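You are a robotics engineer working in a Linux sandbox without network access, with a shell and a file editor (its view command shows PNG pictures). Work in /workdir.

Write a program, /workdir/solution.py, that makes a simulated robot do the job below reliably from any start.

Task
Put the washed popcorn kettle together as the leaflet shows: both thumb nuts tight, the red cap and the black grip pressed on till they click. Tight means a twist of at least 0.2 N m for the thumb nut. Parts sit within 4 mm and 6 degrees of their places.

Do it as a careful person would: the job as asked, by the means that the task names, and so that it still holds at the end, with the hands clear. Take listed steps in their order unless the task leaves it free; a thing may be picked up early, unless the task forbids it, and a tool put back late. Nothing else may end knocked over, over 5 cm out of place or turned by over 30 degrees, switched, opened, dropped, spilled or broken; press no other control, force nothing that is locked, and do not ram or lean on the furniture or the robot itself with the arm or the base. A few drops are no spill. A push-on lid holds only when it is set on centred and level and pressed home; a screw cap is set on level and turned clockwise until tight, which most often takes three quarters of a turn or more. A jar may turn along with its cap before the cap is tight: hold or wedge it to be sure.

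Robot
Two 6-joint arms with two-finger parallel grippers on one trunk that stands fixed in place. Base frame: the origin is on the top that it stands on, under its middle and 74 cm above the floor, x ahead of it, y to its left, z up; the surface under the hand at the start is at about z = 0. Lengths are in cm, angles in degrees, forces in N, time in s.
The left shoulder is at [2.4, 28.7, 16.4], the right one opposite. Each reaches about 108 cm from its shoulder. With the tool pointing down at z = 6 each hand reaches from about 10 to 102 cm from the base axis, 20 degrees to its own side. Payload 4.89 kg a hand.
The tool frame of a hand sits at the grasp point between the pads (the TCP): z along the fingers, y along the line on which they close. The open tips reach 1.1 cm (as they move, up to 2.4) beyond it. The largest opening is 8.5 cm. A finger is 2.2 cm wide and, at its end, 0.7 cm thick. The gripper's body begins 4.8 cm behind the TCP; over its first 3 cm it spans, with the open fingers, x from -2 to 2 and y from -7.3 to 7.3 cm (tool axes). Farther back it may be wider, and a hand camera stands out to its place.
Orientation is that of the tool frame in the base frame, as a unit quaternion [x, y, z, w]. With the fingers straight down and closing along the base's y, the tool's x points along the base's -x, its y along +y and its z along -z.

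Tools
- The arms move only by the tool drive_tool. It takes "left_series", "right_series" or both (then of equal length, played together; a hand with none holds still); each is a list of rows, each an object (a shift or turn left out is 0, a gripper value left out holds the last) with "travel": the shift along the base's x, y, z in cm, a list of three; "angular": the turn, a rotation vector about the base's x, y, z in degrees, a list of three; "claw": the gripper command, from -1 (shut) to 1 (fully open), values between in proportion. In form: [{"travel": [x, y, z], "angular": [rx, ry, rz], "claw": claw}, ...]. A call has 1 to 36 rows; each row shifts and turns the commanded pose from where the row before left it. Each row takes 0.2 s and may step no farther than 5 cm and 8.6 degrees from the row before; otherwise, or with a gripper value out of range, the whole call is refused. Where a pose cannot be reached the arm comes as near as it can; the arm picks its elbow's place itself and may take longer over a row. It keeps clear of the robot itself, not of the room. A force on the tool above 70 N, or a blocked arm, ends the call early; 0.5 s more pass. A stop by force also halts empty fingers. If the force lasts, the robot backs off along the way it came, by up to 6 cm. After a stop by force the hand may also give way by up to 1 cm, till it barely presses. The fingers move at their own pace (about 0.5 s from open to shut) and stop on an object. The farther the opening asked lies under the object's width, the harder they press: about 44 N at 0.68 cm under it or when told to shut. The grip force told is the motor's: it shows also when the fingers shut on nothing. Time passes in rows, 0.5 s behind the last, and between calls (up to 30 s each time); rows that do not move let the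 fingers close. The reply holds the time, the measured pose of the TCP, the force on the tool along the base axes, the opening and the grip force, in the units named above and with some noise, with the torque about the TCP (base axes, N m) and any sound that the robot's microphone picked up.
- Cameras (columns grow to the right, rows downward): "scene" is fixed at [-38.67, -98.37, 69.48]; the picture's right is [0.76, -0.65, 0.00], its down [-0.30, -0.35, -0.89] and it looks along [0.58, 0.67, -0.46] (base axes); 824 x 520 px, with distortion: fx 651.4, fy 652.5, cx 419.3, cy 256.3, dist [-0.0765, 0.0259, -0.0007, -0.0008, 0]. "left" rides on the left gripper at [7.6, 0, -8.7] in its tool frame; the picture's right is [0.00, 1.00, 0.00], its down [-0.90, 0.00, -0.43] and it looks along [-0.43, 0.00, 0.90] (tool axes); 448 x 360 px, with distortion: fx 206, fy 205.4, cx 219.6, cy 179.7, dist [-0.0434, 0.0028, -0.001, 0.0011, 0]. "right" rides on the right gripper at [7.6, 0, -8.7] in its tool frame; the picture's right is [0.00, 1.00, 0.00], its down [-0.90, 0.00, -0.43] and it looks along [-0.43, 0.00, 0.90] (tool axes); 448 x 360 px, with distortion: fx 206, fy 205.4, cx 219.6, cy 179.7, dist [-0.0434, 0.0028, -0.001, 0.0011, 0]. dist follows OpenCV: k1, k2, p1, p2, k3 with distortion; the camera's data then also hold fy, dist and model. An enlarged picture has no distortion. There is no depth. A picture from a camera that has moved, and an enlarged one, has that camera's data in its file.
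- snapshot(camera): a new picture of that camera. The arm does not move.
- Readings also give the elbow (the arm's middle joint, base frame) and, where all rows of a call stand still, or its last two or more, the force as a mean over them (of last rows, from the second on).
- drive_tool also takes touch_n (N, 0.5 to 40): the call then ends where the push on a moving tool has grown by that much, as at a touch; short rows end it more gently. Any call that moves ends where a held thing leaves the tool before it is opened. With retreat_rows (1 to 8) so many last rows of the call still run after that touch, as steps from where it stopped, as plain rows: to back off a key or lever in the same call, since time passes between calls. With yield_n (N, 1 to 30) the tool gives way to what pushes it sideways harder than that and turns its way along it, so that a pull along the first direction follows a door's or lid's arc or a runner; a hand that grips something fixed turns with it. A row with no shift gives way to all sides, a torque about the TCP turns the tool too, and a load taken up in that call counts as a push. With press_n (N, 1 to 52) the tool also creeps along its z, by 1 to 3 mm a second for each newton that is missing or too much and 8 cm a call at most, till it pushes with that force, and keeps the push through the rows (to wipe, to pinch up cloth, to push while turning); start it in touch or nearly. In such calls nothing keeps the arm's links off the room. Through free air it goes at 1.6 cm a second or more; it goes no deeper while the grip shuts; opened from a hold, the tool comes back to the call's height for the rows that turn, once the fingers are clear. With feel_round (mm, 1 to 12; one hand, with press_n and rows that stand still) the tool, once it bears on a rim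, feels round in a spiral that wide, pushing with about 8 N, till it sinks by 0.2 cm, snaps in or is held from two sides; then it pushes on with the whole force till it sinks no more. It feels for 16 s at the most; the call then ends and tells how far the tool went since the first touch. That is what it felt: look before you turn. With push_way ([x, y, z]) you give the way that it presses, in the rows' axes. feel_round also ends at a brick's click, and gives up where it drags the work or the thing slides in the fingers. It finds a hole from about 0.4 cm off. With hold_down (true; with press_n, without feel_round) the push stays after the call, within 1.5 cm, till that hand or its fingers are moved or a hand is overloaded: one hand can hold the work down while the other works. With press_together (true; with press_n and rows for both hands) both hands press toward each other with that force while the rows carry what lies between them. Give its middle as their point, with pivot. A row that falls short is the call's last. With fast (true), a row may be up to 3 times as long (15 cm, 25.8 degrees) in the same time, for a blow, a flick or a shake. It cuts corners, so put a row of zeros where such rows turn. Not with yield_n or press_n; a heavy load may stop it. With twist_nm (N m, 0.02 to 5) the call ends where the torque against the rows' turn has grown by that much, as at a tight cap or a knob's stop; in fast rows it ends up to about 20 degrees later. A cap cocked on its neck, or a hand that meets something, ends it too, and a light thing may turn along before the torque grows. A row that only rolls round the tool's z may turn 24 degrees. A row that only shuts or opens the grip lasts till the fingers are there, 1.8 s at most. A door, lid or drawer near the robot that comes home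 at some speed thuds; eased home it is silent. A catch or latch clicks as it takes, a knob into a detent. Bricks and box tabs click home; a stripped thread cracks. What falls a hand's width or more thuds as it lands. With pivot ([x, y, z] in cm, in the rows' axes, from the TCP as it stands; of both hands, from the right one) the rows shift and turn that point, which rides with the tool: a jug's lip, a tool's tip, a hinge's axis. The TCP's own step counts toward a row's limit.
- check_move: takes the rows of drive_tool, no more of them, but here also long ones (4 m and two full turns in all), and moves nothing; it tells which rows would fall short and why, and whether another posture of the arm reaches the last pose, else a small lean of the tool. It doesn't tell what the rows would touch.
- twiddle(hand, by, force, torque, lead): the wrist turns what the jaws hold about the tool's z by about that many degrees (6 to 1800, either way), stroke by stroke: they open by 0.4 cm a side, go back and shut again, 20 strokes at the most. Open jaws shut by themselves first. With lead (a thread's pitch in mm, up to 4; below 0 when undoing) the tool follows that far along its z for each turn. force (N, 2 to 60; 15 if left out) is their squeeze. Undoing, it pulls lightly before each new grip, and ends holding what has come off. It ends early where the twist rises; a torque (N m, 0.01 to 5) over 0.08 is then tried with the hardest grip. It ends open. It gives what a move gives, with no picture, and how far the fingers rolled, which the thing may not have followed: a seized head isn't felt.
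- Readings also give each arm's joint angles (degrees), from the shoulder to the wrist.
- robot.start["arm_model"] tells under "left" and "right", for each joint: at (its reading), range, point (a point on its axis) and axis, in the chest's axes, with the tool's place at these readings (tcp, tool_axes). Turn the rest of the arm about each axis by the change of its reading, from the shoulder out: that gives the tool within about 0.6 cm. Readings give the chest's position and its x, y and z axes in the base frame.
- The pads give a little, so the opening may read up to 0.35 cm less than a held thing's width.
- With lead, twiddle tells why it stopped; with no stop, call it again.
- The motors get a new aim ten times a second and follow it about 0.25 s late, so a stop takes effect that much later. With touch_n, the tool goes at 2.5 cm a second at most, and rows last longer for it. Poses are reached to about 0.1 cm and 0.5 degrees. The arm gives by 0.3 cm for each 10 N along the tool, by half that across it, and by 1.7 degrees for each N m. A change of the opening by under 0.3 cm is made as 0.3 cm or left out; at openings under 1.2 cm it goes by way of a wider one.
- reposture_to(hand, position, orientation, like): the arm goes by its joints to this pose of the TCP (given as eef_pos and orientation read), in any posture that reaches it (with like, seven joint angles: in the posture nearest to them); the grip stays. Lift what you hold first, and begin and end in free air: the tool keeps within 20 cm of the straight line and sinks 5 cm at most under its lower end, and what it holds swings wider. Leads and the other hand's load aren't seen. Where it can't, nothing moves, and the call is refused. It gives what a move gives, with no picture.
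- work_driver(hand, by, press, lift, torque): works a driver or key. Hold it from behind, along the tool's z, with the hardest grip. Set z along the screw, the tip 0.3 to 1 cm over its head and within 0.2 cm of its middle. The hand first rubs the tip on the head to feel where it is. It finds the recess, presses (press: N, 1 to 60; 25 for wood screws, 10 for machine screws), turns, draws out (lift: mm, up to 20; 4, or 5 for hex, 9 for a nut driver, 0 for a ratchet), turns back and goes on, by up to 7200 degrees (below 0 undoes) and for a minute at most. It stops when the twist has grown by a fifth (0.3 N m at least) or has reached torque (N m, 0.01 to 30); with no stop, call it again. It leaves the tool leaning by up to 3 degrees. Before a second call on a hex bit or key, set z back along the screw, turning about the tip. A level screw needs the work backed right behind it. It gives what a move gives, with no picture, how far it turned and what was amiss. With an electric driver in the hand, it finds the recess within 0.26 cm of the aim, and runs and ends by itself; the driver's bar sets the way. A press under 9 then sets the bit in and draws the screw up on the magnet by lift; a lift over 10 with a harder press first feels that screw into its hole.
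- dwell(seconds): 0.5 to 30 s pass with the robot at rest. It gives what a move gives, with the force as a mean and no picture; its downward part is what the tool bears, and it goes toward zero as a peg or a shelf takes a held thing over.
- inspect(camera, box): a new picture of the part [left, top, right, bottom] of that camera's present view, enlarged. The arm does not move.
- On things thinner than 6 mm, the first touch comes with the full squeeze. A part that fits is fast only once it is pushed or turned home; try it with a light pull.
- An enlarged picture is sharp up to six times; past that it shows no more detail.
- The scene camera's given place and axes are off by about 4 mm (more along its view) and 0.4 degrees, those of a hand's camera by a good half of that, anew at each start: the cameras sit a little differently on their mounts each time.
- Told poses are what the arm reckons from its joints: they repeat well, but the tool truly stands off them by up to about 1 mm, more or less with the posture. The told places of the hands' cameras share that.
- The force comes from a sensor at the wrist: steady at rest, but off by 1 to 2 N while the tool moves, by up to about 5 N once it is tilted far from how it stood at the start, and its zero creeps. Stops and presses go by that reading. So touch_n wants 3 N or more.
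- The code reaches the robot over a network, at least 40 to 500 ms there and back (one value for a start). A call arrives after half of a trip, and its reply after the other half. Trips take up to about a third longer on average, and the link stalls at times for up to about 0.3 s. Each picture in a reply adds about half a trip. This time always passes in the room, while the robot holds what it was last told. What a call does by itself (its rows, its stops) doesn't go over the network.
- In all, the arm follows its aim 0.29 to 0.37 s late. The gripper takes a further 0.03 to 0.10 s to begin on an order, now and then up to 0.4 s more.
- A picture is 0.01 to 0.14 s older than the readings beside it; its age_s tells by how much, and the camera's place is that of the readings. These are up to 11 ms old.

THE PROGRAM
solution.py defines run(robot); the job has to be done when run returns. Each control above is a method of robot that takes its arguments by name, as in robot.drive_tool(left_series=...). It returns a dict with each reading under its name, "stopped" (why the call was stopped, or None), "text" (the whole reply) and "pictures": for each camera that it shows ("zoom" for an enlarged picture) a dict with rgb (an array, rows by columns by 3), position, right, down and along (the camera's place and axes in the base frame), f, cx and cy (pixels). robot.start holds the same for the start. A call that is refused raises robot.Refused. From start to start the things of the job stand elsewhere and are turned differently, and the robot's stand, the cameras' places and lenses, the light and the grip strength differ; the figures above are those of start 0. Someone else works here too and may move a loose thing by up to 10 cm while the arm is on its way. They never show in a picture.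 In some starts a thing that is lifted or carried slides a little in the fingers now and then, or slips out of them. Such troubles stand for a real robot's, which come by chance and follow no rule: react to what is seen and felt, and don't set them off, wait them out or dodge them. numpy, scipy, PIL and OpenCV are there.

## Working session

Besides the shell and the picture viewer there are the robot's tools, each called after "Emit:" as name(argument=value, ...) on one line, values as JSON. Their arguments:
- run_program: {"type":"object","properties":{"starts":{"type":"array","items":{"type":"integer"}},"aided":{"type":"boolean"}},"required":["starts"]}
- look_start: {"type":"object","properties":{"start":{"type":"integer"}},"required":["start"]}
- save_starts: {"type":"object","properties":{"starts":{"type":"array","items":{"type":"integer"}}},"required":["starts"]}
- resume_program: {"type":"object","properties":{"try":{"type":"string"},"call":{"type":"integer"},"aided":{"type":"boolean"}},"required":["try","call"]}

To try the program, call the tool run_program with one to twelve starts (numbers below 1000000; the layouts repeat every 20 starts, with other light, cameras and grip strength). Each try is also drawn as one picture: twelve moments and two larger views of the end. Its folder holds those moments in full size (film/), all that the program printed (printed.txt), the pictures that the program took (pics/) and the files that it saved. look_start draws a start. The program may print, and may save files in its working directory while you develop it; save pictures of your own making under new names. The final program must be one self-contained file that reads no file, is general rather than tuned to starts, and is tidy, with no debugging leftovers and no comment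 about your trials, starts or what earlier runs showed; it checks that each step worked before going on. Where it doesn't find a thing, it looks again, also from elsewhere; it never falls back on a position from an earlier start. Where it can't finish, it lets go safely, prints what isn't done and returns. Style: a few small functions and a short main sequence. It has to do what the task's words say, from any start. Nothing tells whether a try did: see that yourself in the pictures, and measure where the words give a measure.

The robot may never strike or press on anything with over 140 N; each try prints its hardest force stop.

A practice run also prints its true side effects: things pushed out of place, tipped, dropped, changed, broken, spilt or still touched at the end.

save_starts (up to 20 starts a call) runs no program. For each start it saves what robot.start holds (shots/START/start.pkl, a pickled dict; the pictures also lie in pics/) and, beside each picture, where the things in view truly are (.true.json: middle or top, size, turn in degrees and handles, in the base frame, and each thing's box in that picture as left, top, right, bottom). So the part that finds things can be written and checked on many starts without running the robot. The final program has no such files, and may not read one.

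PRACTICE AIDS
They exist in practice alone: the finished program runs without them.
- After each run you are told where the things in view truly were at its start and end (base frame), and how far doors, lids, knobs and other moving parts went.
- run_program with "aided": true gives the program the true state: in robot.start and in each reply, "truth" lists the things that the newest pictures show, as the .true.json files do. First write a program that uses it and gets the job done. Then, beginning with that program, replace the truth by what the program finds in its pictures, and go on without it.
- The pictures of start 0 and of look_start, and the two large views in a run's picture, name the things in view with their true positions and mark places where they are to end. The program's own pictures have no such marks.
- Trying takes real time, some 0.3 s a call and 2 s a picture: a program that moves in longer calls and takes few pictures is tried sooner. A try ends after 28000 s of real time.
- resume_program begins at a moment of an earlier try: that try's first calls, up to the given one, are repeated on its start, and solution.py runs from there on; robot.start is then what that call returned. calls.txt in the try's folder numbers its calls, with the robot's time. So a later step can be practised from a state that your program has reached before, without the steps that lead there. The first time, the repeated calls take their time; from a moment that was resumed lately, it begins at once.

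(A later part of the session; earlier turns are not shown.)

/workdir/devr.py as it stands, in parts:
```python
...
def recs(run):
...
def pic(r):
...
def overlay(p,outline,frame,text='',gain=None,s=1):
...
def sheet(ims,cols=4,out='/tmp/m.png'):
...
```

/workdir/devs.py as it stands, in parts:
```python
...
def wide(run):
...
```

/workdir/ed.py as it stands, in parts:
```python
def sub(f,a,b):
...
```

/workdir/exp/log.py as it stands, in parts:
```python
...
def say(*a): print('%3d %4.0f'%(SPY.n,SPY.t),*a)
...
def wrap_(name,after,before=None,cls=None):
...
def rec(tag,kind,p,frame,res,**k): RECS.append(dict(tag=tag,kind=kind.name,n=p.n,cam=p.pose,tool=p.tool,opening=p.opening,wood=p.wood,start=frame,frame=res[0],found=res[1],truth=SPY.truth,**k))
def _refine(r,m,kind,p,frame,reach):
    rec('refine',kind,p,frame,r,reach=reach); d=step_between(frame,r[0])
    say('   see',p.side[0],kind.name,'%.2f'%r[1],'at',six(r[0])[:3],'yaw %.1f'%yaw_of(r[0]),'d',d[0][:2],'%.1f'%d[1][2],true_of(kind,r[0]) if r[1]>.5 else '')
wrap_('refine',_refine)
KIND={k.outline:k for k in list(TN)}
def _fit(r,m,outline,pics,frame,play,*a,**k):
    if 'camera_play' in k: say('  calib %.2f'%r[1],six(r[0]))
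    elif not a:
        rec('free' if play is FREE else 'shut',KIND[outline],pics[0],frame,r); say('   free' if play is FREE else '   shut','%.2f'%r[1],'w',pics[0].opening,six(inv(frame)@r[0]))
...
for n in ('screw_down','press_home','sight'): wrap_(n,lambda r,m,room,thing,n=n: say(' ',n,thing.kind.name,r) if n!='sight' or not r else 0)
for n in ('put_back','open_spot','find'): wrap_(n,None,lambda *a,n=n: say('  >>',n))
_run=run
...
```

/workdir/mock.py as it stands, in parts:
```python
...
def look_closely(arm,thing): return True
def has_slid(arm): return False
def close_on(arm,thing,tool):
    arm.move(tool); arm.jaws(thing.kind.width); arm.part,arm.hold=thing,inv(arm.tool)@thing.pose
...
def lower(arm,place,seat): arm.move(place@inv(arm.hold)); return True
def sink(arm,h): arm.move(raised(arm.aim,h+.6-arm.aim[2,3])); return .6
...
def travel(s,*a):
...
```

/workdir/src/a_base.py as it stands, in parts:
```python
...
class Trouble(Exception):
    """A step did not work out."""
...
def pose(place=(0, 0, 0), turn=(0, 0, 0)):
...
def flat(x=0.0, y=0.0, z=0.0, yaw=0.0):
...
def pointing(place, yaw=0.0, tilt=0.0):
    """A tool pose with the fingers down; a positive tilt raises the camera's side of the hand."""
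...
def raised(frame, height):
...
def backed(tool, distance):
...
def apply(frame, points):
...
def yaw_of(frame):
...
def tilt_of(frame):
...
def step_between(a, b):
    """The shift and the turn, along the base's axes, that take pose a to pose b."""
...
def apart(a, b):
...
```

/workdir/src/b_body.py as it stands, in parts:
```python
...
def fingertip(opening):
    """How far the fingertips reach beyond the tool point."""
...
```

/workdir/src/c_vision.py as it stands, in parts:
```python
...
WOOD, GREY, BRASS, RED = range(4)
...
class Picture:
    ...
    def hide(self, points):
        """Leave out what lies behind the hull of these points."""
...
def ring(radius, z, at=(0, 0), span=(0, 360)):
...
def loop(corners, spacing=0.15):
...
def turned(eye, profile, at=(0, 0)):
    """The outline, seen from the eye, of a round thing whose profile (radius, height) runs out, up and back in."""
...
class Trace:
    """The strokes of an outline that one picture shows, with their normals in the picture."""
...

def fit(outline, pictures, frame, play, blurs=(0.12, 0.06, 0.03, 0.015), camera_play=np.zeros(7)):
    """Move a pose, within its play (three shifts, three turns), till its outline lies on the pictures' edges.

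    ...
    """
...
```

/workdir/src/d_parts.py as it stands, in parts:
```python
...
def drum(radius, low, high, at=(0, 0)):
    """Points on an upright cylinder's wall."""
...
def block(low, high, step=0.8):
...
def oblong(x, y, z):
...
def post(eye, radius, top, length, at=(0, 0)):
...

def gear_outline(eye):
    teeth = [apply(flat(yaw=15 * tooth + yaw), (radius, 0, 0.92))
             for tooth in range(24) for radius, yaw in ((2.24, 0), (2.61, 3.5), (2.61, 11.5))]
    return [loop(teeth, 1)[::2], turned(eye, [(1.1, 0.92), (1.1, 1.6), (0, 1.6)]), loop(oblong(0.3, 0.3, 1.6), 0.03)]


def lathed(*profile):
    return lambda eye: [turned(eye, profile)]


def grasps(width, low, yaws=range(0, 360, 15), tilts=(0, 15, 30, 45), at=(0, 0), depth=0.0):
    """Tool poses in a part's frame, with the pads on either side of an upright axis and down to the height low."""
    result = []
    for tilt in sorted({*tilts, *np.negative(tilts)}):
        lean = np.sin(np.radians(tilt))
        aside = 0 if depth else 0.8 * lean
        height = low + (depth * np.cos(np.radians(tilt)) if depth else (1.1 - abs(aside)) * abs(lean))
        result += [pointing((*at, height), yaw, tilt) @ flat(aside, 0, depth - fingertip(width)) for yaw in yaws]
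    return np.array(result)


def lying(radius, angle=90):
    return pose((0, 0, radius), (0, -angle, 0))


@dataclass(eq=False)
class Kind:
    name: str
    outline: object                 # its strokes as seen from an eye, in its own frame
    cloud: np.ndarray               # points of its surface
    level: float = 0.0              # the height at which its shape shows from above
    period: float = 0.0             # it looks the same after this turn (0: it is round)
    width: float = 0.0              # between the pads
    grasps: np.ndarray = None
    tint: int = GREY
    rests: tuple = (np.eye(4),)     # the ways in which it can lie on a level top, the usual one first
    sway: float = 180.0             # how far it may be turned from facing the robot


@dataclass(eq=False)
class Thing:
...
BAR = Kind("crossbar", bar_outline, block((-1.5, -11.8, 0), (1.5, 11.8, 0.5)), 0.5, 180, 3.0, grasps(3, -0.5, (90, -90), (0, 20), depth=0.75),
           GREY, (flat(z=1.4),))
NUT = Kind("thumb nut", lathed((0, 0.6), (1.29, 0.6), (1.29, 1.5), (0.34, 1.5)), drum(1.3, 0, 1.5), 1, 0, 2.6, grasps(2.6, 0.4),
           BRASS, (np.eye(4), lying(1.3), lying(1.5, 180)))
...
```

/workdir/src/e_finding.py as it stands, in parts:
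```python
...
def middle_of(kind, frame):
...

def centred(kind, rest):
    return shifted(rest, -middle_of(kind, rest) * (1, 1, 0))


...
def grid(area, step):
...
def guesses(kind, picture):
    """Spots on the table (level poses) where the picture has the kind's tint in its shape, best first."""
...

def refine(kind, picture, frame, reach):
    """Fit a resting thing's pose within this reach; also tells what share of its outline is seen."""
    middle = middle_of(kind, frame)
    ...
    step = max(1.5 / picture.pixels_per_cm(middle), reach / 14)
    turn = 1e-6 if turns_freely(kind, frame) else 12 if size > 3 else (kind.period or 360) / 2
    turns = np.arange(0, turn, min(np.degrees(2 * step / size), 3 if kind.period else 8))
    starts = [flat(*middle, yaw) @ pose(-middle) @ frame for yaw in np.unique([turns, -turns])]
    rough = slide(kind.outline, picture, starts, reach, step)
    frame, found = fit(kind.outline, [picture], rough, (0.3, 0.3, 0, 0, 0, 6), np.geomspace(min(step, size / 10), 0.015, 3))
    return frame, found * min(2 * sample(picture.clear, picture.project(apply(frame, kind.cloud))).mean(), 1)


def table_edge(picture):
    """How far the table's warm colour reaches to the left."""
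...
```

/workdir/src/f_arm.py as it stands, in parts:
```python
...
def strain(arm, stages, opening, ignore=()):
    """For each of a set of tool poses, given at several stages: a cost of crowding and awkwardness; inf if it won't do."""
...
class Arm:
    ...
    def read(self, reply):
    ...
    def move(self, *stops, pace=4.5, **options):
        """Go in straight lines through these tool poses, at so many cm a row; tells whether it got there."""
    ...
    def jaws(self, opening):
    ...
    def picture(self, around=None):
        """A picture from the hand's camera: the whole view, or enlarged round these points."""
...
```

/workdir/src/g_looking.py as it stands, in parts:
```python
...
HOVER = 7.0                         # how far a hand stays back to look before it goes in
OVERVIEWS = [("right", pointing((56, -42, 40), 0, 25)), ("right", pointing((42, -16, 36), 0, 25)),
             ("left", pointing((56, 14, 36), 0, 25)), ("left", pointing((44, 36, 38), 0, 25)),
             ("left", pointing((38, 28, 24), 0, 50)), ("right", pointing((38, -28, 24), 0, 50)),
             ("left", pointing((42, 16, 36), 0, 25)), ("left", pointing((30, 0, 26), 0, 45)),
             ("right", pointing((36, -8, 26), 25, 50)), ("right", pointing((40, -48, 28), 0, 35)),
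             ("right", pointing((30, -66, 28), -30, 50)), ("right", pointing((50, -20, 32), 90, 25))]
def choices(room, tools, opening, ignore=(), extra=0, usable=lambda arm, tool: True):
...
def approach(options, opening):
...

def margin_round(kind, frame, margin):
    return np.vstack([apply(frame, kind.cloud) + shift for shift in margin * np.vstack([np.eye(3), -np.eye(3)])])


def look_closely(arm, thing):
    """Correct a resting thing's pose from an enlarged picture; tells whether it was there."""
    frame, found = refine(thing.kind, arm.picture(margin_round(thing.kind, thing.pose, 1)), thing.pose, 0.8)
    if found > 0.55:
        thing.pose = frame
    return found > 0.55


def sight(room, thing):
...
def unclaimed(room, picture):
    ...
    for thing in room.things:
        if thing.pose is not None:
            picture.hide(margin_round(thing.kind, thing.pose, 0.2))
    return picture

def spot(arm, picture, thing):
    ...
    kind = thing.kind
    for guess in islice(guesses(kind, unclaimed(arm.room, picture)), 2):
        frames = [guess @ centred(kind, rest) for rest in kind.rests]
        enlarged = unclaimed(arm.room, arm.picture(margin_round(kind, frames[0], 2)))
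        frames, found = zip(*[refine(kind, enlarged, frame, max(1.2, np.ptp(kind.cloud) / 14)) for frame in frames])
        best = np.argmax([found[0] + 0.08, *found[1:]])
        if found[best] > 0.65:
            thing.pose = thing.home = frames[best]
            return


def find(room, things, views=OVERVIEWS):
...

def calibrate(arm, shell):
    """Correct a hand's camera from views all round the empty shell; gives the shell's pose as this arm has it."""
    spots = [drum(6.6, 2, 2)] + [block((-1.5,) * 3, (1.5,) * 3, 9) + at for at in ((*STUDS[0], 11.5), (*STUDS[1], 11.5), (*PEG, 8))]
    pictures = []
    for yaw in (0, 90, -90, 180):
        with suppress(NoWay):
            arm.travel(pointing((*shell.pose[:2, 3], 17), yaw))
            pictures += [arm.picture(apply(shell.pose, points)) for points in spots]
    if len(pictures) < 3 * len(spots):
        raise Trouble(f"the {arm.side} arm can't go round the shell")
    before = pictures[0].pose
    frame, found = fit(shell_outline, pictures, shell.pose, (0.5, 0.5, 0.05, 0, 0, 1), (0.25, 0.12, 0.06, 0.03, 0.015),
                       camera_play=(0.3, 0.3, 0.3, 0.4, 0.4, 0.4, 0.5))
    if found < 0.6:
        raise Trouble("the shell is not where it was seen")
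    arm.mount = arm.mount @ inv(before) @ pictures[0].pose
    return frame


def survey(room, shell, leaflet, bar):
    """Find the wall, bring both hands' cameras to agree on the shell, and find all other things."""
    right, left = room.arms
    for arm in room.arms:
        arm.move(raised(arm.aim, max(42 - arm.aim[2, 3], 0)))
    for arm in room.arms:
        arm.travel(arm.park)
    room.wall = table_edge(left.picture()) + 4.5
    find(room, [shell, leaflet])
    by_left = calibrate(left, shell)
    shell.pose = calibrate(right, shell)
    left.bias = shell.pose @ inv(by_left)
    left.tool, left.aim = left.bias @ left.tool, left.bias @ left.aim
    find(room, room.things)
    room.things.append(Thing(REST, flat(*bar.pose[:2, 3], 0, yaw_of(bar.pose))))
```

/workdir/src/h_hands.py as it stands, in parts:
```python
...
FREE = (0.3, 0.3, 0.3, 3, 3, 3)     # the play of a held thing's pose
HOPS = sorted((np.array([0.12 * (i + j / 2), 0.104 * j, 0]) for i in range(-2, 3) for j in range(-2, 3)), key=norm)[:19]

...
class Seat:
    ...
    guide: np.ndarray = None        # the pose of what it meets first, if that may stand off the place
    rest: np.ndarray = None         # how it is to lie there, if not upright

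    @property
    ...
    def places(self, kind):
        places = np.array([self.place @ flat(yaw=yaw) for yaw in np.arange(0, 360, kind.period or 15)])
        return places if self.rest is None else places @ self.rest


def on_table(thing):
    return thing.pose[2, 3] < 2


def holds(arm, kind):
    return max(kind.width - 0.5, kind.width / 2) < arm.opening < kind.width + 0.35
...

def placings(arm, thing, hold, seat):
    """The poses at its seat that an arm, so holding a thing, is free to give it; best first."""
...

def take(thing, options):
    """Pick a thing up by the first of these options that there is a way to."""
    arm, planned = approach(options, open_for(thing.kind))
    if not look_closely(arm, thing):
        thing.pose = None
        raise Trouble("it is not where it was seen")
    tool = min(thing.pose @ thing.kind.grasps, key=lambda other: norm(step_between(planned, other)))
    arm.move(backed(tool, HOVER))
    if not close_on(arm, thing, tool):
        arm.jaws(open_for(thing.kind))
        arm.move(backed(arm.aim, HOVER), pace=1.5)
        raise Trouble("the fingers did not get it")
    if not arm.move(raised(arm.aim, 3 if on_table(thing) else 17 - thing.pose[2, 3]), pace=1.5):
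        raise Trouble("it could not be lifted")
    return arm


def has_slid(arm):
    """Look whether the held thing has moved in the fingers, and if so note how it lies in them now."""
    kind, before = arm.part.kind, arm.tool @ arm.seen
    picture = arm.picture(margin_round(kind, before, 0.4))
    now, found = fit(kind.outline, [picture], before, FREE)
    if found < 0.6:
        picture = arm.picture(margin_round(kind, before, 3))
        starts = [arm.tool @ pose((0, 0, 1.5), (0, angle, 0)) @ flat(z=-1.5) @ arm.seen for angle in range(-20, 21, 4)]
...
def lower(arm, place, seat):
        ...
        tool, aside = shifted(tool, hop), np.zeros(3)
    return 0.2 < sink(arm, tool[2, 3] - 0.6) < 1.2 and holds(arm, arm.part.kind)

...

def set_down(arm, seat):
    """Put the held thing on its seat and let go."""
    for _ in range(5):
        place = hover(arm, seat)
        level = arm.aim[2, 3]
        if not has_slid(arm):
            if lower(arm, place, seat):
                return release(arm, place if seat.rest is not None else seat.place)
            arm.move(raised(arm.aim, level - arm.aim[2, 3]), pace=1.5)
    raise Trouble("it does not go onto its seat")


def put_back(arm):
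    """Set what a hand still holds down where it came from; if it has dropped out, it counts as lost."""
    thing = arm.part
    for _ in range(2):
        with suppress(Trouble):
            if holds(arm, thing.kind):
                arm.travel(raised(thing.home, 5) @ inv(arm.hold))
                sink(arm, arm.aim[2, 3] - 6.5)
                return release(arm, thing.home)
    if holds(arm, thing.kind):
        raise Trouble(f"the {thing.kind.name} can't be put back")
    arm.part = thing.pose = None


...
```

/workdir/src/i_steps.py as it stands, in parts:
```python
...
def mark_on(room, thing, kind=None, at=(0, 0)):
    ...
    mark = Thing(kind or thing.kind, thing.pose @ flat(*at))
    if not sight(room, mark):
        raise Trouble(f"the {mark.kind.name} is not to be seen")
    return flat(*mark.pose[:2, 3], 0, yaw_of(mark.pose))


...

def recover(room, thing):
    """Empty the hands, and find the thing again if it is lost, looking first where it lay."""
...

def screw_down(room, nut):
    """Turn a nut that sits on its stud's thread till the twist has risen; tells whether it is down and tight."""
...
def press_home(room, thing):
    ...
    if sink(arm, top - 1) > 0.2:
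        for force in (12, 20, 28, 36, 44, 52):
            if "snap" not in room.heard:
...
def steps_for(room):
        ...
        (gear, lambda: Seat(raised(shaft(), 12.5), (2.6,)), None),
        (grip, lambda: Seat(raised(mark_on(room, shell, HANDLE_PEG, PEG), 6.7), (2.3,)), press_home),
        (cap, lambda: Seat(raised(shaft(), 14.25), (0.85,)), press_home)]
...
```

```bash
cd /workdir && cat > /tmp/r1.py <<'E'
exec(open('/workdir/devr.py').read())
R=recs('024_start66')
rs=[r for r in R if r['kind']=='crossbar'][:3]
ims=[cv2.resize(overlay(pic(r),BAR.outline,r['frame'],r['tag']),(448,360)) for r in rs]
W=list(wide('/workdir/runs/024_start66'))
print([w.name for w in W])
R=recs('024_start65')
rs=[r for r in R if r['kind']=='thumb nut'][-3:]
ims+=[cv2.resize(overlay(pic(r),NUT.outline,r['frame'],'%.2f'%r['found']),(448,360)) for r in rs]
sheet(ims,3)
E
python3 /tmp/r1.py; grep -h "wooden rest" -A8 shots/6/pics/*scene*.true.json | head -30; cat ed.py build.py
```

```text
['008_left.png', '013_right.png', '078_right.png', '095_right.png', '107_left.png', '516_left.png', '520_left.png']
{"time_s": 0.0, "things": [{"name": "inner pot", "centre": [61.8, 17.5, 4.1], "size": [16.0, 16.0, 8.2], "yaw": 23.0, "tilt": 0, "foot_top_z": [0.0, 8.2], "box": [404, 108, 463, 163]}, {"name": "stirrer", "centre": [26.0, -34.1, 6.3], "size": [13.6, 13.6, 12.5], "yaw": 100.0, "tilt": 0, "foot_top_z": [0.0, 12.5], "box": [374, 337, 425, 386]}, {"name": "crossbar", "centre": [43.9, -36.0, 1.7], "size": [23.6, 3.0, 0.5], "yaw": -82.0, "tilt": 0, "foot_top_z": [1.4, 1.9], "box": [439, 287, 517, 377]}, {"name": "spacer", "centre": [37.8, -46.7, 0.8], "size": [1.8, 1.8, 1.6], "yaw": -157.0, "tilt": 0, "foot_top_z": [0.0, 1.6], "box": [472, 381, 481, 391]}, {"name": "half lid", "centre": [3.2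, 14.2, 1.5], "size": [16.1, 6.6, 3.0], "yaw": -160.0, "tilt": 0, "foot_top_z": [0.0, 3.0], "box": [224, 218, 268, 248]}, {"name": "spacer", "centre": [50.5, -50.3, 0.8], "size": [1.8, 1.8, 1.6], "yaw": 14.0, "tilt": 0, "foot_top_z": [0.0, 1.6], "box": [532, 369, 541, 379]}, {"name": "half lid", "centre": [41.5, 20.1, 1.5], "size": [16.1, 6.6, 3.0], "yaw": -64.0, "tilt": 0, "foot_top_z": [0.0, 3.0], "box": [346, 145, 394, 177]}, {"name": "shaft bush", "centre": [18.2, -48.7, 0.7], "size": [1.8, 1.8, 1.4], "yaw": -83.0, "tilt": 0, "foot_top_z": [0.0, 1.4], "box": [393, 435, 402, 446]}, {"name": "drive gear", "centre": [35.2, 35.5, 0.8], "size": [5.0, 5.0, 1.6], "yaw": -50.0, "tilt": 0, "foot_top_z": [0.0, 1.6], "box": [314, 130, 332, 145]}, {"name": "thumb nut", "centre": [55.1, -7.6, 0.8], "size": [2.6, 2.6, 1.5], "yaw": 10.0, "tilt": 0, "foot_top_z": [0.0, 1.5]}, {"name": "thumb nut", "centre": [27.3, -49.0, 0.8], "size": [2.6, 2.6, 1.5], "yaw": 21.0, "tilt": 0, "foot_top_z": [0.0, 1.5], "box": [432, 414, 445, 427]}, {"name": "shaft cap", "centre": [38.3, -52.1, 0.9], "size": [2.0, 2.0, 1.7], "yaw": 164.0, "tilt": 0, "foot_top_z": [0.0, 1.7], "box": [487, 403, 498, 414]}, {"name": "handle grip", "centre": [25.3, 33.0, 1.3], "size": [2.8, 2.8, 7.0], "yaw": 69.0, "tilt": 87, "foot_top_z": [-0.3, 2.9], "box": [287, 141, 297, 164]}, {"name": "kettle leaflet", "centre": [64.3, -38.5, 13.3], "size": [42.0, 19.3, 26.5], "yaw": -89.0, "tilt": 0, "foot_top_z": [0.0, 26.5], "box": [473, 176, 694, 404]}, {"name": "kettle shell", "centre": [32.2, -7.0, 6.2], "size": [23.4, 23.0, 12.3], "yaw": -90.0, "tilt": 0, "foot_top_z": [0.0, 12.3], "box": [357, 189, 419, 279]}, {"name": "wooden rest", "centre": [43.9, -36.0, 0.7], "size": [15.0, 7.0, 1.4], "yaw": -82.0, "tilt": 0, "foot_top_z":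 [0.0, 1.4], "box": [443, 298, 510, 368]}]}
def sub(f,a,b):
    f='/workdir/'+f; s=open(f).read(); assert s.count(a)==1,(f,s.count(a),a); open(f,'w').write(s.replace(a,b))
"""build.py [extra.py ...]: src/*.py (+ dev files) -> solution.py"""
import glob,sys
txt=''.join(open(f).read() for f in sorted(glob.glob('/workdir/src/*.py'))+sys.argv[1:])
open('/workdir/solution.py','w').write(txt); compile(txt,'solution.py','exec')
```

View /tmp/m.png

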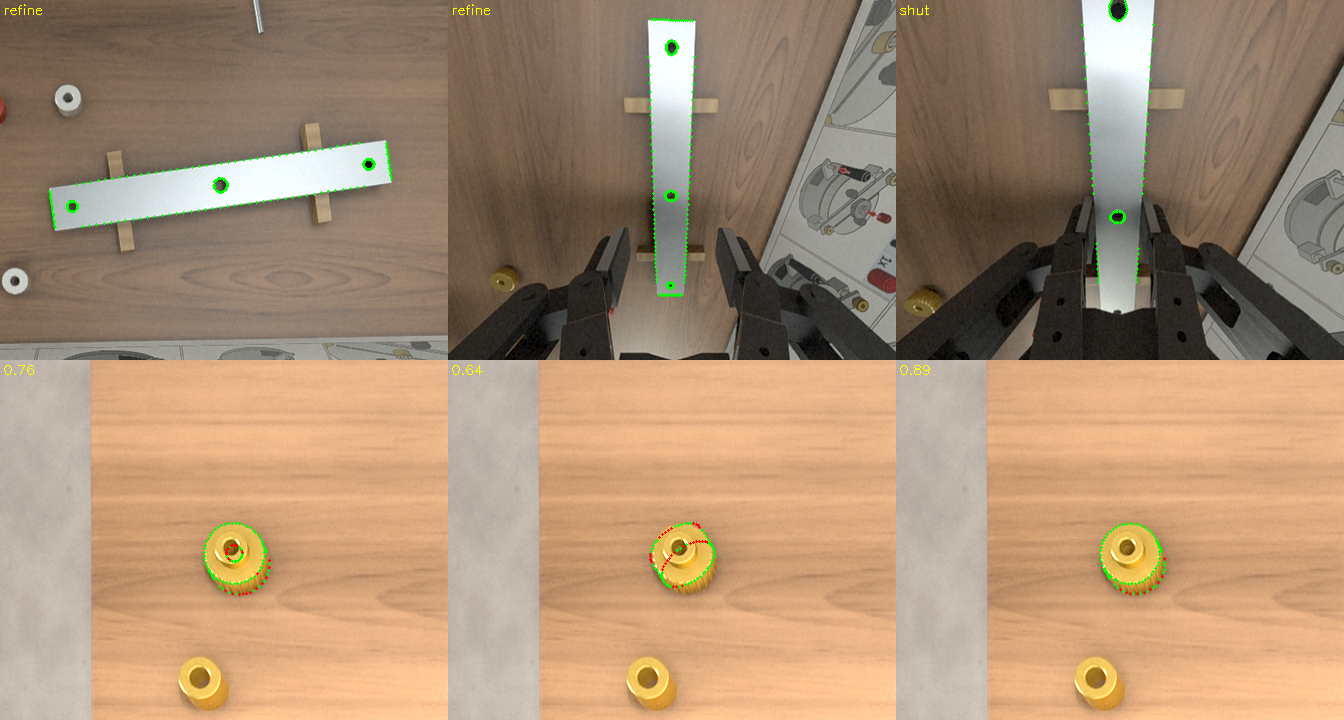

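```bash
cd /workdir && cp -r src /tmp/src_024 && python3 - <<'E'
from ed import sub
f='src/d_parts.py'
s=open(f).read()
a=s.index('def gear_outline'); 
new='''def gear_outline(eye):
    face, mouth = (0.92, 1.6) if eye[2] > 0.46 else (0, 0)
    teeth = [apply(flat(yaw=15 * tooth + yaw), (radius, 0, face))
             for tooth in range(24) for radius, yaw in ((2.24, 0), (2.61, 3.5), (2.61, 11.5))]
    hub = [turned(eye, [(1.1, 0.92), (1.1, 1.6), (0, 1.6)])] if face else []
    return [loop(teeth, 1)[::2], *hub, loop(oblong(0.3, 0.3, mouth), 0.03)]


def nut_outline(eye):
    boss = [turned(eye, [(0.34, 0), (0.6, 0), (0.6, 0.6)])] if eye[2] < 0.6 else []
    return [turned(eye, [(0, 0.6), (1.275, 0.6), (1.275, 1.5), (0.34, 1.5)]), *boss]


def lathed(*profile):
    return lambda eye: [turned(eye, profile)]


def grasps(width, low, tilts=range(-45, 46, 15), yaws=range(0, 360, 15), at=(0, 0), depth=0.0, reach=0.8):
    """Tool poses in a part's frame, with the pads on either side of an upright axis and down to the height low.

    With a depth the fingertips go that far past the axis; else a tilted pad's low corner is brought nearer to it by reach.
    """
    result = []
    for tilt in tilts:
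        lean = np.sin(np.radians(tilt))
        aside = 0 if depth else reach * lean
        height = low + (depth * np.cos(np.radians(tilt)) if depth else (1.1 - abs(aside)) * abs(lean))
        result += [pointing((*at, height), yaw, tilt) @ flat(aside, 0, depth - fingertip(width)) for yaw in yaws]
    return np.array(result)


def all_round(width, low, height, sides=(1, -1)):
    """Grasps of a small round part from above and from below, with those by which it can be laid on its side and stood up."""
    upper = np.vstack([grasps(width, low), grasps(width, 0.12, np.multiply(sides, 45), reach=min(width - 1.8, 0.8))])
    return np.vstack([upper, lying(height, 180) @ upper, grasps(width, 1.25, (90, -90), depth=min(width / 2 - 0.3, 1.2))])


def lying(height, angle=90):
    return pose((0, 0, height), (0, -angle, 0))


@dataclass(eq=False)
class Kind:
    name: str
    outline: object                 # its strokes as seen from an eye, in its own frame
    pieces: list                    # points on its surface, for each convex piece of it
    level: float = 0.0              # the height at which its shape shows from above
    period: float = 0.0             # it looks the same after this turn (0: it is round)
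    width: float = 0.0              # between the pads
    grasps: np.ndarray = None
    tint: int = GREY
    rests: tuple = (np.eye(4),)     # the ways in which it can lie on a level top, from the usual one to the worst
    sway: float = 180.0             # how far it may be turned from facing the robot
    sure: float = 0.5               # the share of its outline that a close look must find

    def __post_init__(self):
        self.cloud = np.vstack(self.pieces)


@dataclass(eq=False)
class Thing:
    kind: Kind
    pose: np.ndarray = None         # None while it is not found
    home: np.ndarray = None         # where it last lay on the table


STUDS, STUD_TOP, PEG, PEG_TOP, KNOB = ((0, 10.4), (0, -10.4)), 12.32, (-13.0, 0), 9.03, (4.8, 0)
NUT_HOME = 11.1                     # the height of the crossbar's top
STAND = np.vstack([drum(6, 0, 7.5, (-3, 0)), drum(4, 7, 11, (-3, 0)), block((-13, -5, 10), (8.5, 5, 14.5), 1.5),
                   apply(pose((-1, 0, 12), (0, -15, 0)), drum(3.5, 0, 86)[::7])])
BOARD = pose((-9.65, 0, 0), (0, 25, 0))
SHELL = Kind("shell", shell_outline,
             [drum(8.8, 0, 7), block((-14.3, -1.2, 5.7), (-8.5, 1.2, 6.5)), drum(0.4, 6.5, PEG_TOP, PEG),
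              *[block((-1.2, y - 1.7, 6.5), (1.2, y + 1.7, 9)) for y in (-10, 10)], *[drum(0.3, 9, STUD_TOP, at) for at in STUDS]], 7, 360)
LEAFLET = Kind("leaflet", leaflet_outline, [apply(BOARD, block((0, -21, 0), (0, 21, 29.2), 1.2))], 0, 360, sway=30)
REST = Kind("wooden rest", None, [block((-0.5, -7, 0), (0.5, 7, 1)), *[block((-3.5, y - 0.5, 0), (3.5, y + 0.5, 1.4)) for y in (-7, 7)]])
STUD = Kind("stud", lambda eye: [post(eye, 0.3, STUD_TOP, 1.1)], [drum(0.3, 11.2, STUD_TOP)], sure=0.7)
HANDLE_PEG = Kind("peg", lambda eye: [post(eye, 0.4, PEG_TOP, 1.8)], [drum(0.4, 7.2, PEG_TOP)], sure=0.7)
SHAFT = Kind("shaft", shaft_outline, [drum(0.4, 11.5, 12.6)], period=90, sure=0.7)
POT = Kind("inner pot", pot_outline, [drum(8, 0, 8.2)], 8.2, 0, 0.3,
           np.vstack([flat(yaw=yaw) @ grasps(0.3, 6, (0,), (90, -90), (7.85, 0), 1) for yaw in range(0, 360, 15)]))
STIRRER = Kind("stirrer", stirrer_outline,
               [drum(0.4, 0, 12.5)[::5], *[block((-x, -y, 0.3), (x, y, 0.3), 0.4) for x, y in ((6.8, 0), (0, 6.8))]],
               0.3, 90, 0.8, grasps(0.8, 7.6, depth=1.2))
SPACER = Kind("spacer", lathed((0.35, 0), (0.9, 0), (0.9, 1.57), (0.35, 1.57)), [drum(0.9, 0, 1.6)],
              1, 0, 1.8, all_round(1.8, 0.25, 1.6), GREY, (np.eye(4), lying(0.9)))
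BAR = Kind("crossbar", bar_outline, [block((-1.5, -11.8, 0), (1.5, 11.8, 0.5))], 0.5, 180, 3.0,
           np.vstack([grasps(3, -0.5, (-20, 0, 20), (90, -90), depth=0.75), grasps(3, 0.1, (-20, 0, 20), (90, -90))]),
           GREY, (flat(z=1.4), np.eye(4)))
NUT = Kind("thumb nut", nut_outline, [drum(0.6, 0, 0), drum(1.28, 0.6, 1.5)], 1, 0, 2.6, all_round(2.6, 0.4, 1.5),
           BRASS, (np.eye(4), lying(0.4, 41.6), lying(1.28), lying(1.5, 180)))
LID = Kind("half lid", lid_outline,
           [np.vstack([ring(8.2, 0.7, span=(-78, 80))[::2, 0], block((1.7, -7.9, 0.6), (1.7, 7.9, 1.4))]), drum(1.1, 1, 3, KNOB)],
           0.9, 360, 2.15, grasps(2.15, 1.5, at=KNOB))
BUSH = Kind("shaft bush", lathed((0.46, 0), (0.89, 0), (0.89, 1.36), (0.46, 1.36)), [drum(0.9, 0, 1.4)],
            0.7, 0, 1.8, all_round(1.8, 0.25, 1.4), BRASS, (np.eye(4), lying(0.9)))
GEAR = Kind("drive gear", gear_outline, [drum(2.6, 0, 0.9), drum(1.1, 1, 1.6)], 0.7, 90, 5.1, all_round(5.1, 0.1, 0.92, (1,)),
            GREY, (np.eye(4), lying(2.6), lying(1.6, 180)))
GRIP = Kind("black grip", lathed((0.45, 0), (1.06, 0), (1.09, 2.35), (1.38, 5), (1.28, 6.6), (0.78, 7), (0, 7)), [drum(1.3, 0, 7)],
            4, 0, 2.75, grasps(2.75, 4.7, (*range(-90, -15, 15), *range(90, 140, 15)), (-15, 0, 15, 165, 180, 195), depth=0.45),
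            GREY, (lying(1.08, 86.4), flat(yaw=180) @ lying(1.08, 86.4)))
CAP = Kind("red cap", lathed((0.4, 0), (1, 0), (1, 1.51), (0.8, 1.7), (0, 1.7)), [drum(1, 0, 1.7)],
           0.9, 0, 2.0, all_round(2, 0.3, 1.7), RED, (np.eye(4), lying(1), lying(1.7, 180)))
'''
open(f,'w').write(s[:a]+new)
sub('src/c_vision.py','blurs=(0.12, 0.06, 0.03, 0.015)','blurs=(0.12, 0.06, 0.025)')
sub('src/e_finding.py','def refine(kind, picture, frame, reach):','def refine(kind, picture, frame, reach, sway):')
sub('src/e_finding.py','''"""Fit a resting thing's pose within this reach; also''','''"""Fit a resting thing's pose within this reach and sway; also''')
sub('src/e_finding.py','else (kind.period or 360) / 2\n    turns','else min(sway, (kind.period or 360) / 2)\n    turns')
sub('src/e_finding.py','size / 10), 0.015, 3)','size / 10), 0.025, 3)')
sub('src/e_finding.py','def table_edge(','''def identify(kind, picture, spot, reach, expected=()):
    """In which of its ways a thing lies at about this spot: its pose, and the share of its outline that is seen."""
    fits = [refine(kind, picture, frame, reach, 45) for frame in expected]
    if len(kind.rests) > len(fits):
        fits += [refine(kind, picture, spot @ centred(kind, rest), reach, 180) for rest in kind.rests]
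    evidence = [(found - 0.5) * len(Trace(picture, kind.outline, frame).points) for frame, found in fits]
    return fits[np.argmax([1.2 * evidence[0], *evidence[1:]])]


def table_edge(''')
E
grep -n "grasps(" src/*.py
```

```text
src/d_parts.py:80:def grasps(width, low, tilts=range(-45, 46, 15), yaws=range(0, 360, 15), at=(0, 0), depth=0.0, reach=0.8):
src/d_parts.py:96:    upper = np.vstack([grasps(width, low), grasps(width, 0.12, np.multiply(sides, 45), reach=min(width - 1.8, 0.8))])
src/d_parts.py:97:    return np.vstack([upper, lying(height, 180) @ upper, grasps(width, 1.25, (90, -90), depth=min(width / 2 - 0.3, 1.2))])
src/d_parts.py:143:           np.vstack([flat(yaw=yaw) @ grasps(0.3, 6, (0,), (90, -90), (7.85, 0), 1) for yaw in range(0, 360, 15)]))
src/d_parts.py:146:               0.3, 90, 0.8, grasps(0.8, 7.6, depth=1.2))
src/d_parts.py:150:           np.vstack([grasps(3, -0.5, (-20, 0, 20), (90, -90), depth=0.75), grasps(3, 0.1, (-20, 0, 20), (90, -90))]),
src/d_parts.py:156:           0.9, 360, 2.15, grasps(2.15, 1.5, at=KNOB))
src/d_parts.py:162:            4, 0, 2.75, grasps(2.75, 4.7, (*range(-90, -15, 15), *range(90, 140, 15)), (-15, 0, 15, 165, 180, 195), depth=0.45),
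src/i_steps.py:60:    tools = nut.pose @ grasps(NUT.width, 0.4, tilts=(0,))
```

```bash
cd /workdir && python3 - <<'E'
from ed import sub
f='src/d_parts.py'
sub(f,'def all_round(width, low, height, sides=(1, -1)):','def all_round(width, low, height, tilts=range(-45, 46, 15)):')
sub(f,'''    upper = np.vstack([grasps(width, low), grasps(width, 0.12, np.multiply(sides, 45), reach=min(width - 1.8, 0.8))])
''','''    slanted = grasps(width, 0.12, [tilt for tilt in tilts if abs(tilt) == 45], reach=min(width - 1.8, 0.8))
    upper = np.vstack([grasps(width, low, tilts), slanted])
''')
sub(f,'''0.7, 90, 5.1, all_round(5.1, 0.1, 0.92, (1,)),
            GREY''','''0.7, 90, 5.1,
            all_round(5.1, 0.1, 0.92, range(-15, 46, 15)), GREY''')
f='src/g_looking.py'
sub(f,'''    frame, found = refine(thing.kind, arm.picture(margin_round(thing.kind, thing.pose, 1)), thing.pose, 0.8)
    if found > 0.55:
        thing.pose = frame
    return found > 0.55
''','''    kind, picture = thing.kind, arm.picture(margin_round(thing.kind, thing.pose, 1))
    if on_table(thing):
        spot = flat(*middle_of(kind, thing.pose)[:2], 0, yaw_of(thing.pose))
        frame, found = identify(kind, picture, spot, 0.8, [thing.pose])
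    else:
        frame, found = refine(kind, picture, thing.pose, 0.8, 45)
    if found > kind.sure:
        thing.pose = frame
    return found > kind.sure
''')
sub(f,'def look_closely(','''def on_table(thing):
    return apply(thing.pose, thing.kind.cloud)[:, 2].min() < 1.8


def look_closely(''')
sub(f,'''def margin_round(kind, frame, margin):
    return np.vstack([apply(frame, kind.cloud) + shift for shift in margin * np.vstack([np.eye(3), -np.eye(3)])])
''','''def widened(frame, points, margin):
    return np.vstack([apply(frame, points) + shift for shift in margin * np.vstack([np.eye(3), -np.eye(3)])])
''')
sub(f,'''        if thing.pose is not None:
            picture.hide(margin_round(thing.kind, thing.pose, 0.2))
''','''        for piece in thing.kind.pieces if thing.pose is not None and thing.kind.outline else ():
            picture.hide(widened(thing.pose, piece, 0.2))
''')
sub(f,'''    for guess in islice(guesses(kind, unclaimed(arm.room, picture)), 2):
        frames = [guess @ centred(kind, rest) for rest in kind.rests]
        enlarged = unclaimed(arm.room, arm.picture(margin_round(kind, frames[0], 2)))
        frames, found = zip(*[refine(kind, enlarged, frame, max(1.2, np.ptp(kind.cloud) / 14)) for frame in frames])
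        best = np.argmax([found[0] + 0.08, *found[1:]])
        if found[best] > 0.65:
            thing.pose = thing.home = frames[best]
            return
''','''    for guess in islice(guesses(kind, unclaimed(arm.room, picture)), 3):
        enlarged = unclaimed(arm.room, arm.picture(widened(guess @ centred(kind, kind.rests[0]), kind.cloud, 2)))
        frame, found = identify(kind, enlarged, guess, max(1.2, np.ptp(kind.cloud) / 14))
        if found > 0.65:
            thing.pose = thing.home = frame
            return
''')
s=open(f).read()
a=s.index('def calibrate(')
s=s[:a]+'''def calibrate(arm, shell):
    """Correct a hand's camera from views all round the empty shell; gives the shell's pose as this arm has it."""
    spots = [drum(6.6, 2, 2)] + [block((-1.5,) * 3, (1.5,) * 3, 9) + at for at in ((*STUDS[0], 11.5), (*STUDS[1], 11.5), (*PEG, 8))]
    pictures = []
    for yaw in (0, 90, -90, 180):
        with suppress(NoWay):
            arm.travel(pointing((*shell.pose[:2, 3], 17), yaw))
            pictures += [arm.picture(apply(shell.pose, points)) for points in spots]
    if len(pictures) < 3 * len(spots):
        raise Trouble(f"the {arm.side} arm can't go round the shell")
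    before = pictures[0].pose
    frame, found = fit(shell_outline, pictures, shell.pose, (0.5, 0.5, 0.05, 0, 0, 1), (0.25, 0.12, 0.06, 0.03, 0.015),
                       camera_play=(0.3, 0.3, 0.3, 0.4, 0.4, 0.4, 0.5))
    if found < 0.83:
        raise Trouble("the shell is not where it was seen")
    arm.mount = arm.mount @ inv(before) @ pictures[0].pose
    return frame


def agree_on(room, shell):
    """Find the shell anew from straight above, and bring both hands' cameras to agree on it."""
    right, left = room.arms
    for _ in range(3):
        overhead, shell.pose = ("right", pointing((*shell.pose[:2, 3], 36), 0, 25)), None
        find(room, [shell], [overhead, *OVERVIEWS])
        with suppress(Trouble):
            by_left = calibrate(left, shell)
            shell.pose = calibrate(right, shell)
            left.bias = shell.pose @ inv(by_left)
            left.tool, left.aim = left.bias @ left.tool, left.bias @ left.aim
            return
    raise Trouble("the hands' cameras do not agree on the shell")


def survey(room, shell, leaflet, bar):
    """Find the wall, the shell, and then all other things."""
    for arm in room.arms:
        arm.move(raised(arm.aim, max(42 - arm.aim[2, 3], 0)))
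    for arm in room.arms:
        arm.travel(arm.park)
    room.wall = table_edge(room.arms[1].picture()) + 4.5
    find(room, [shell, leaflet])
    agree_on(room, shell)
    find(room, room.things)
    room.things.append(Thing(REST, flat(*bar.pose[:2, 3], 0, yaw_of(bar.pose))))
'''
open(f,'w').write(s)
import re
for f in ('src/g_looking.py','src/h_hands.py'):
    s=open(f).read()
    s=re.sub(r'margin_round\(([\w.]+), ([\w.]+), ([\d.]+)\)',r'widened(\2, \1.cloud, \3)',s)
    s=s.replace('widened(thing.pose, thing.kind.cloud, 1))\n    if on_table','widened(thing.pose, thing.kind.cloud, 1))\n    if on_table')
    open(f,'w').write(s)
sub('src/h_hands.py','''def on_table(thing):
    return thing.pose[2, 3] < 2


''','')
E
grep -n "margin_round\|widened" src/*.py
```

```text
src/g_looking.py:42:def widened(frame, points, margin):
src/g_looking.py:52:    kind, picture = thing.kind, arm.picture(widened(thing.pose, thing.kind.cloud, 1))
src/g_looking.py:81:            picture.hide(widened(thing.pose, piece, 0.2))
src/g_looking.py:89:        enlarged = unclaimed(arm.room, arm.picture(widened(guess @ centred(kind, kind.rests[0]), kind.cloud, 2)))
src/h_hands.py:55:    outline, pictures = thing.kind.outline, [arm.picture(widened(thing.pose, thing.kind.cloud, 0.4))]
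src/h_hands.py:82:    picture = arm.picture(widened(before, kind.cloud, 0.4))
src/h_hands.py:85:        picture = arm.picture(widened(before, kind.cloud, 3))
```

```bash
cd /workdir && python3 - <<'E'
from ed import sub
f='src/g_looking.py'
sub(f,'''        spot = flat(*middle_of(kind, thing.pose)[:2], 0, yaw_of(thing.pose))
        frame, found = identify(kind, picture, spot, 0.8, [thing.pose])
''','''        frame, found = identify(kind, picture, flat(*middle_of(kind, thing.pose)[:2], 0, yaw_of(thing.pose)), 0.8, [thing.pose])
''')
f='src/h_hands.py'
sub(f,'''HOPS = sorted(''','''TURNS = np.array([flat(yaw=yaw) for yaw in range(0, 360, 15)])
HOPS = sorted(''')
sub(f,'''    rest: np.ndarray = None         # how it is to lie there, if not upright
''','''    rest: np.ndarray = None         # on the open table, where it may be turned at will: how it is to lie
''')
sub(f,'''        places = np.array([self.place @ flat(yaw=yaw) for yaw in np.arange(0, 360, kind.period or 15)])
        return places if self.rest is None else places @ self.rest
''','''        if self.rest is None:
            return self.place @ TURNS[::max(kind.period // 15, 1)]
        rolls = TURNS if abs(self.rest[2, 2]) < 0.99 else TURNS[:1]
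        return (self.place @ TURNS[:, None] @ self.rest @ rolls).reshape(-1, 4, 4)
''')
sub('src/d_parts.py','    period: float = 0.0             #','    period: int = 0                 #')
s=open(f).read()
a,b=s.index('def placings('),s.index('def close_on(')
s=s[:a]+'''def tip_height(kind, tools):
    """How low the fingertips come at each tool pose, open or shut on a thing of this kind."""
    corners = np.vstack([oblong(1.1, opening / 2 + 0.7, fingertip(opening)) for opening in (kind.width, open_for(kind))])
    return (tools[:, 2, :3] @ corners.T).min(1) + tools[:, 2, 3]


def placings(arm, thing, hold, seat):
    """The poses at its seat that an arm, so holding a thing, is free to give it; best first."""
    places = seat.places(thing.kind)
    places = places[tip_height(thing.kind, places @ inv(hold)) > -0.2]
    tools = places @ inv(hold)
    cost = strain(arm, [tools, raised(tools, seat.rise), backed(tools, HOVER)], thing.kind.width + 1, [thing])
    return places[np.argsort(cost)[:np.isfinite(cost).sum()]]


def grasp_options(room, thing, seat):
    """Arms and tool poses that take a thing where it lies and can bring it to the seat."""
    kind, tools = thing.kind, thing.pose @ thing.kind.grasps
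    at_seat = np.min([np.where(tip_height(kind, there) > 0.05, lean(there), np.inf)
                      for there in seat.places(kind)[:len(TURNS), None] @ kind.grasps], 0)
    fine = (tip_height(kind, tools) > 0.05) & (at_seat < 1.5)
    return list(islice(choices(room, tools[fine], open_for(kind), [thing], (at_seat + 0.2 * tip_height(kind, tools))[fine],
                               lambda arm, tool: len(placings(arm, thing, inv(tool) @ thing.pose, seat))), 5))


def stagings(room, thing):
    """Seats on the open table from which a thing may be easier to take; first those where it lies in the usual way."""
    kind, spots, best = thing.kind, grid(((26, -50), (53, 33)), 2).reshape(-1, 3), []
    others = np.vstack([apply(other.pose, other.kind.cloud) for other in room.things if other is not thing])
    merit = np.minimum(cKDTree(others[:, :2]).query(spots[:, :2])[0], 14) - 0.05 * norm(spots - thing.pose[:3, 3], axis=1)
    for _ in range(4):
        best.append(spots[merit.argmax()])
        merit[norm(spots - best[-1], axis=1) < 10] = 0
    return [Seat(flat(*spot), rest=centred(kind, rest)) for rest in kind.rests if lowest(kind, rest) < 0.5 for spot in best]


def plan(room, thing, seat):
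    """Where a thing is to go next, by way of the open table if it lies badly, and the options for taking it there."""
    for goal in [seat, *stagings(room, thing)]:
        options = grasp_options(room, thing, goal)
        if options:
            return goal, options
    raise Trouble("no hand gets to it")


'''+s[b:]
a,b=s.index('def take('),s.index('def has_slid(')
s=s[:a]+'''def take(thing, options):
    """Pick a thing up by the first of these options that there is a way to."""
    kind, before = thing.kind, thing.pose
    arm, planned = approach(options, open_for(kind))
    if not look_closely(arm, thing):
        thing.pose = None
        raise Trouble("it is not where it was seen")
    if on_table(thing):
        thing.home = thing.pose
    if norm((thing.pose - before)[:3, 2]) + abs((thing.pose - before)[2, 3]) > 0.35:
        raise Trouble("it lies otherwise than it seemed")
    alike = kind.grasps[np.isclose(kind.grasps[:, 2], (inv(before) @ planned)[2]).all(1)]
    tool = min(thing.pose @ alike, key=lambda other: norm(step_between(planned, other)))
    arm.move(backed(tool, HOVER))
    if not close_on(arm, thing, tool):
        arm.jaws(open_for(kind))
        arm.move(backed(arm.aim, HOVER), pace=1.5)
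        raise Trouble("the fingers did not get it")
    if not arm.move(raised(arm.aim, 3 if on_table(thing) else 17 - thing.pose[2, 3]), pace=1.5):
        raise Trouble("it could not be lifted")
    return arm


'''+s[b:]
a=s.index('def set_down(')
s=s[:a]+'''def set_down(arm, seat):
    """Put the held thing on its seat and let go; if it slips out on the last bit, it may well be there too."""
    for _ in range(7):
        place = hover(arm, seat)
        level = arm.aim[2, 3]
        if not has_slid(arm):
            if lower(arm, place, seat) or not holds(arm, arm.part.kind):
                return release(arm, place if seat.rest is not None else seat.place)
            arm.move(raised(arm.aim, level - arm.aim[2, 3]), pace=1.5)
    raise Trouble("it does not go onto its seat")


def put_back(arm):
    """Set what a hand still holds down where it came from; if it has dropped out, it counts as lost near the hand."""
    thing = arm.part
    for _ in range(2):
        with suppress(Trouble):
            if holds(arm, thing.kind):
                place = hover(arm, Seat(raised(thing.home, 2)))
                sink(arm, arm.aim[2, 3] - 8.5)
                return release(arm, raised(place, -2))
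    if holds(arm, thing.kind):
        raise Trouble(f"the {thing.kind.name} can't be put back")
    arm.part, thing.pose, thing.home = None, None, arm.tool
'''
s=s.replace('0.2 < sink(arm, tool[2, 3] - 0.6) < 1.2','0.2 < sink(arm, tool[2, 3] - 0.6) < 1.6')
open(f,'w').write(s)
sub('src/g_looking.py','    return apply(thing.pose, thing.kind.cloud)[:, 2].min() < 1.8','    return lowest(thing.kind, thing.pose) < 1.8')
sub('src/e_finding.py','def centred(','''def lowest(kind, frame):
    return apply(frame, kind.cloud)[:, 2].min()


def centred(''')
f='src/i_steps.py'
s=open(f).read()
a,b=s.index('def recover('),s.index('def screw_down(')
s=s[:a]+'''def recover(room):
    """Empty the hands, and find again what is lost, looking first where it was last."""
    for arm in room.arms:
        if arm.part:
            put_back(arm)
    for thing in room.things:
        if thing.pose is None:
            find(room, [thing], sorted(OVERVIEWS[:6], key=lambda view: apart(view[1], thing.home)) + OVERVIEWS[6:])


def fit_on(room, thing, find_seat):
    """Bring a thing to its seat; try again after a trouble, and in another way after two."""
    room.heard, troubles = "", 0
    for _ in range(14):
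        try:
            seat, options = plan(room, thing, find_seat() if on_table(thing) else Seat(thing.home))
            first = troubles // 2 % len(options)
            set_down(take(thing, options[first:] + options[:first]), seat)
            if not on_table(thing):
                return confirm(room, thing)
        except Trouble as trouble:
            print(f"{thing.kind.name}: {trouble}")
            troubles += 1
            recover(room)
    raise Trouble(f"the {thing.kind.name} could not be fitted")


'''+s[b:]
s=s.replace('''    if not sight(room, mark):
''','''    if not sight(room, mark):
        if on_table(mark):
            thing.pose = None
''')
s=s.replace('PEG), 6.7), (2.3,))','PEG), 6.9), (2.13,))').replace('for force in (12, 20, 28, 36, 44, 52):','for force in range(16, 53, 4):')
open(f,'w').write(s)
sub('exp/log.py','def _refine(r,m,kind,p,frame,reach):','def _refine(r,m,kind,p,frame,reach,sway):')
sub('exp/log.py',"'yaw %.1f'%yaw_of(r[0]),'d'","'yaw %.1f tilt %.0f n %d'%(yaw_of(r[0]),tilt_of(r[0]),len(Trace(p,kind.outline,r[0]).points)),'d'")
sub('exp/log.py',"for n in ('put_back','open_spot','find')","wrap_('plan',lambda r,m,room,thing,seat: say('  >> STAGING',r[0].place[:2,3],'tilt %.0f -> %.0f'%(tilt_of(thing.pose),tilt_of(r[0].rest))) if r[0] is not seat else 0)\nfor n in ('put_back','find')")
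sub('exp/log.py',"elif not a:","elif not a and outline in KIND:")
E
python3 build.py exp/log.py && time python3 mock.py 0 3 6 & cd /workdir; nproc; wait
```

```text
2
The kettle is put together.
0 cpu 19 robot 521 pot:r0/0 stir:r15/14 spac:r14/15 spac:r15/14 cros:r0/0 nut:r15/14 nut:r29/29 lid:l15/14 lid:l0/0 bush:r14/15 gear:l15/15 grip:l56/30 cap:r15/14
The kettle is put together.
3 cpu 19 robot 554 pot:l0/0 stir:r15/14 spac:r14/15 spac:r30/29 cros:r0/0 nut:r0/0 nut:r14/14 lid:l15/15 lid:l0/0 bush:r30/29 gear:r15/14 grip:r26/60 cap:r15/14
half lid: there is no way to its seat
half lid: there is no way to its seat
The kettle is put together.
6 cpu 46 robot 614 pot:l0/0 stir:r15/14 spac:r14/14 spac:r0/0 cros:r20/20 nut:r0/0 nut:r15/14 lid:l0/0 lid:r15/14 NOWAY(right [31. -7. 19.] 4s) lid:r15/14 NOWAY(right [31. -7. 19.] 4s) NOWAY(right [-1. 16. 10.] 5s) NOWAY(right [-1. 16. 10.] 5s) lid:l45/44 bush:r30/29 gear:l15/14 grip:l41/45 cap:r14/14
real	1m24.882s
user	1m20.333s
sys	0m4.328s
```

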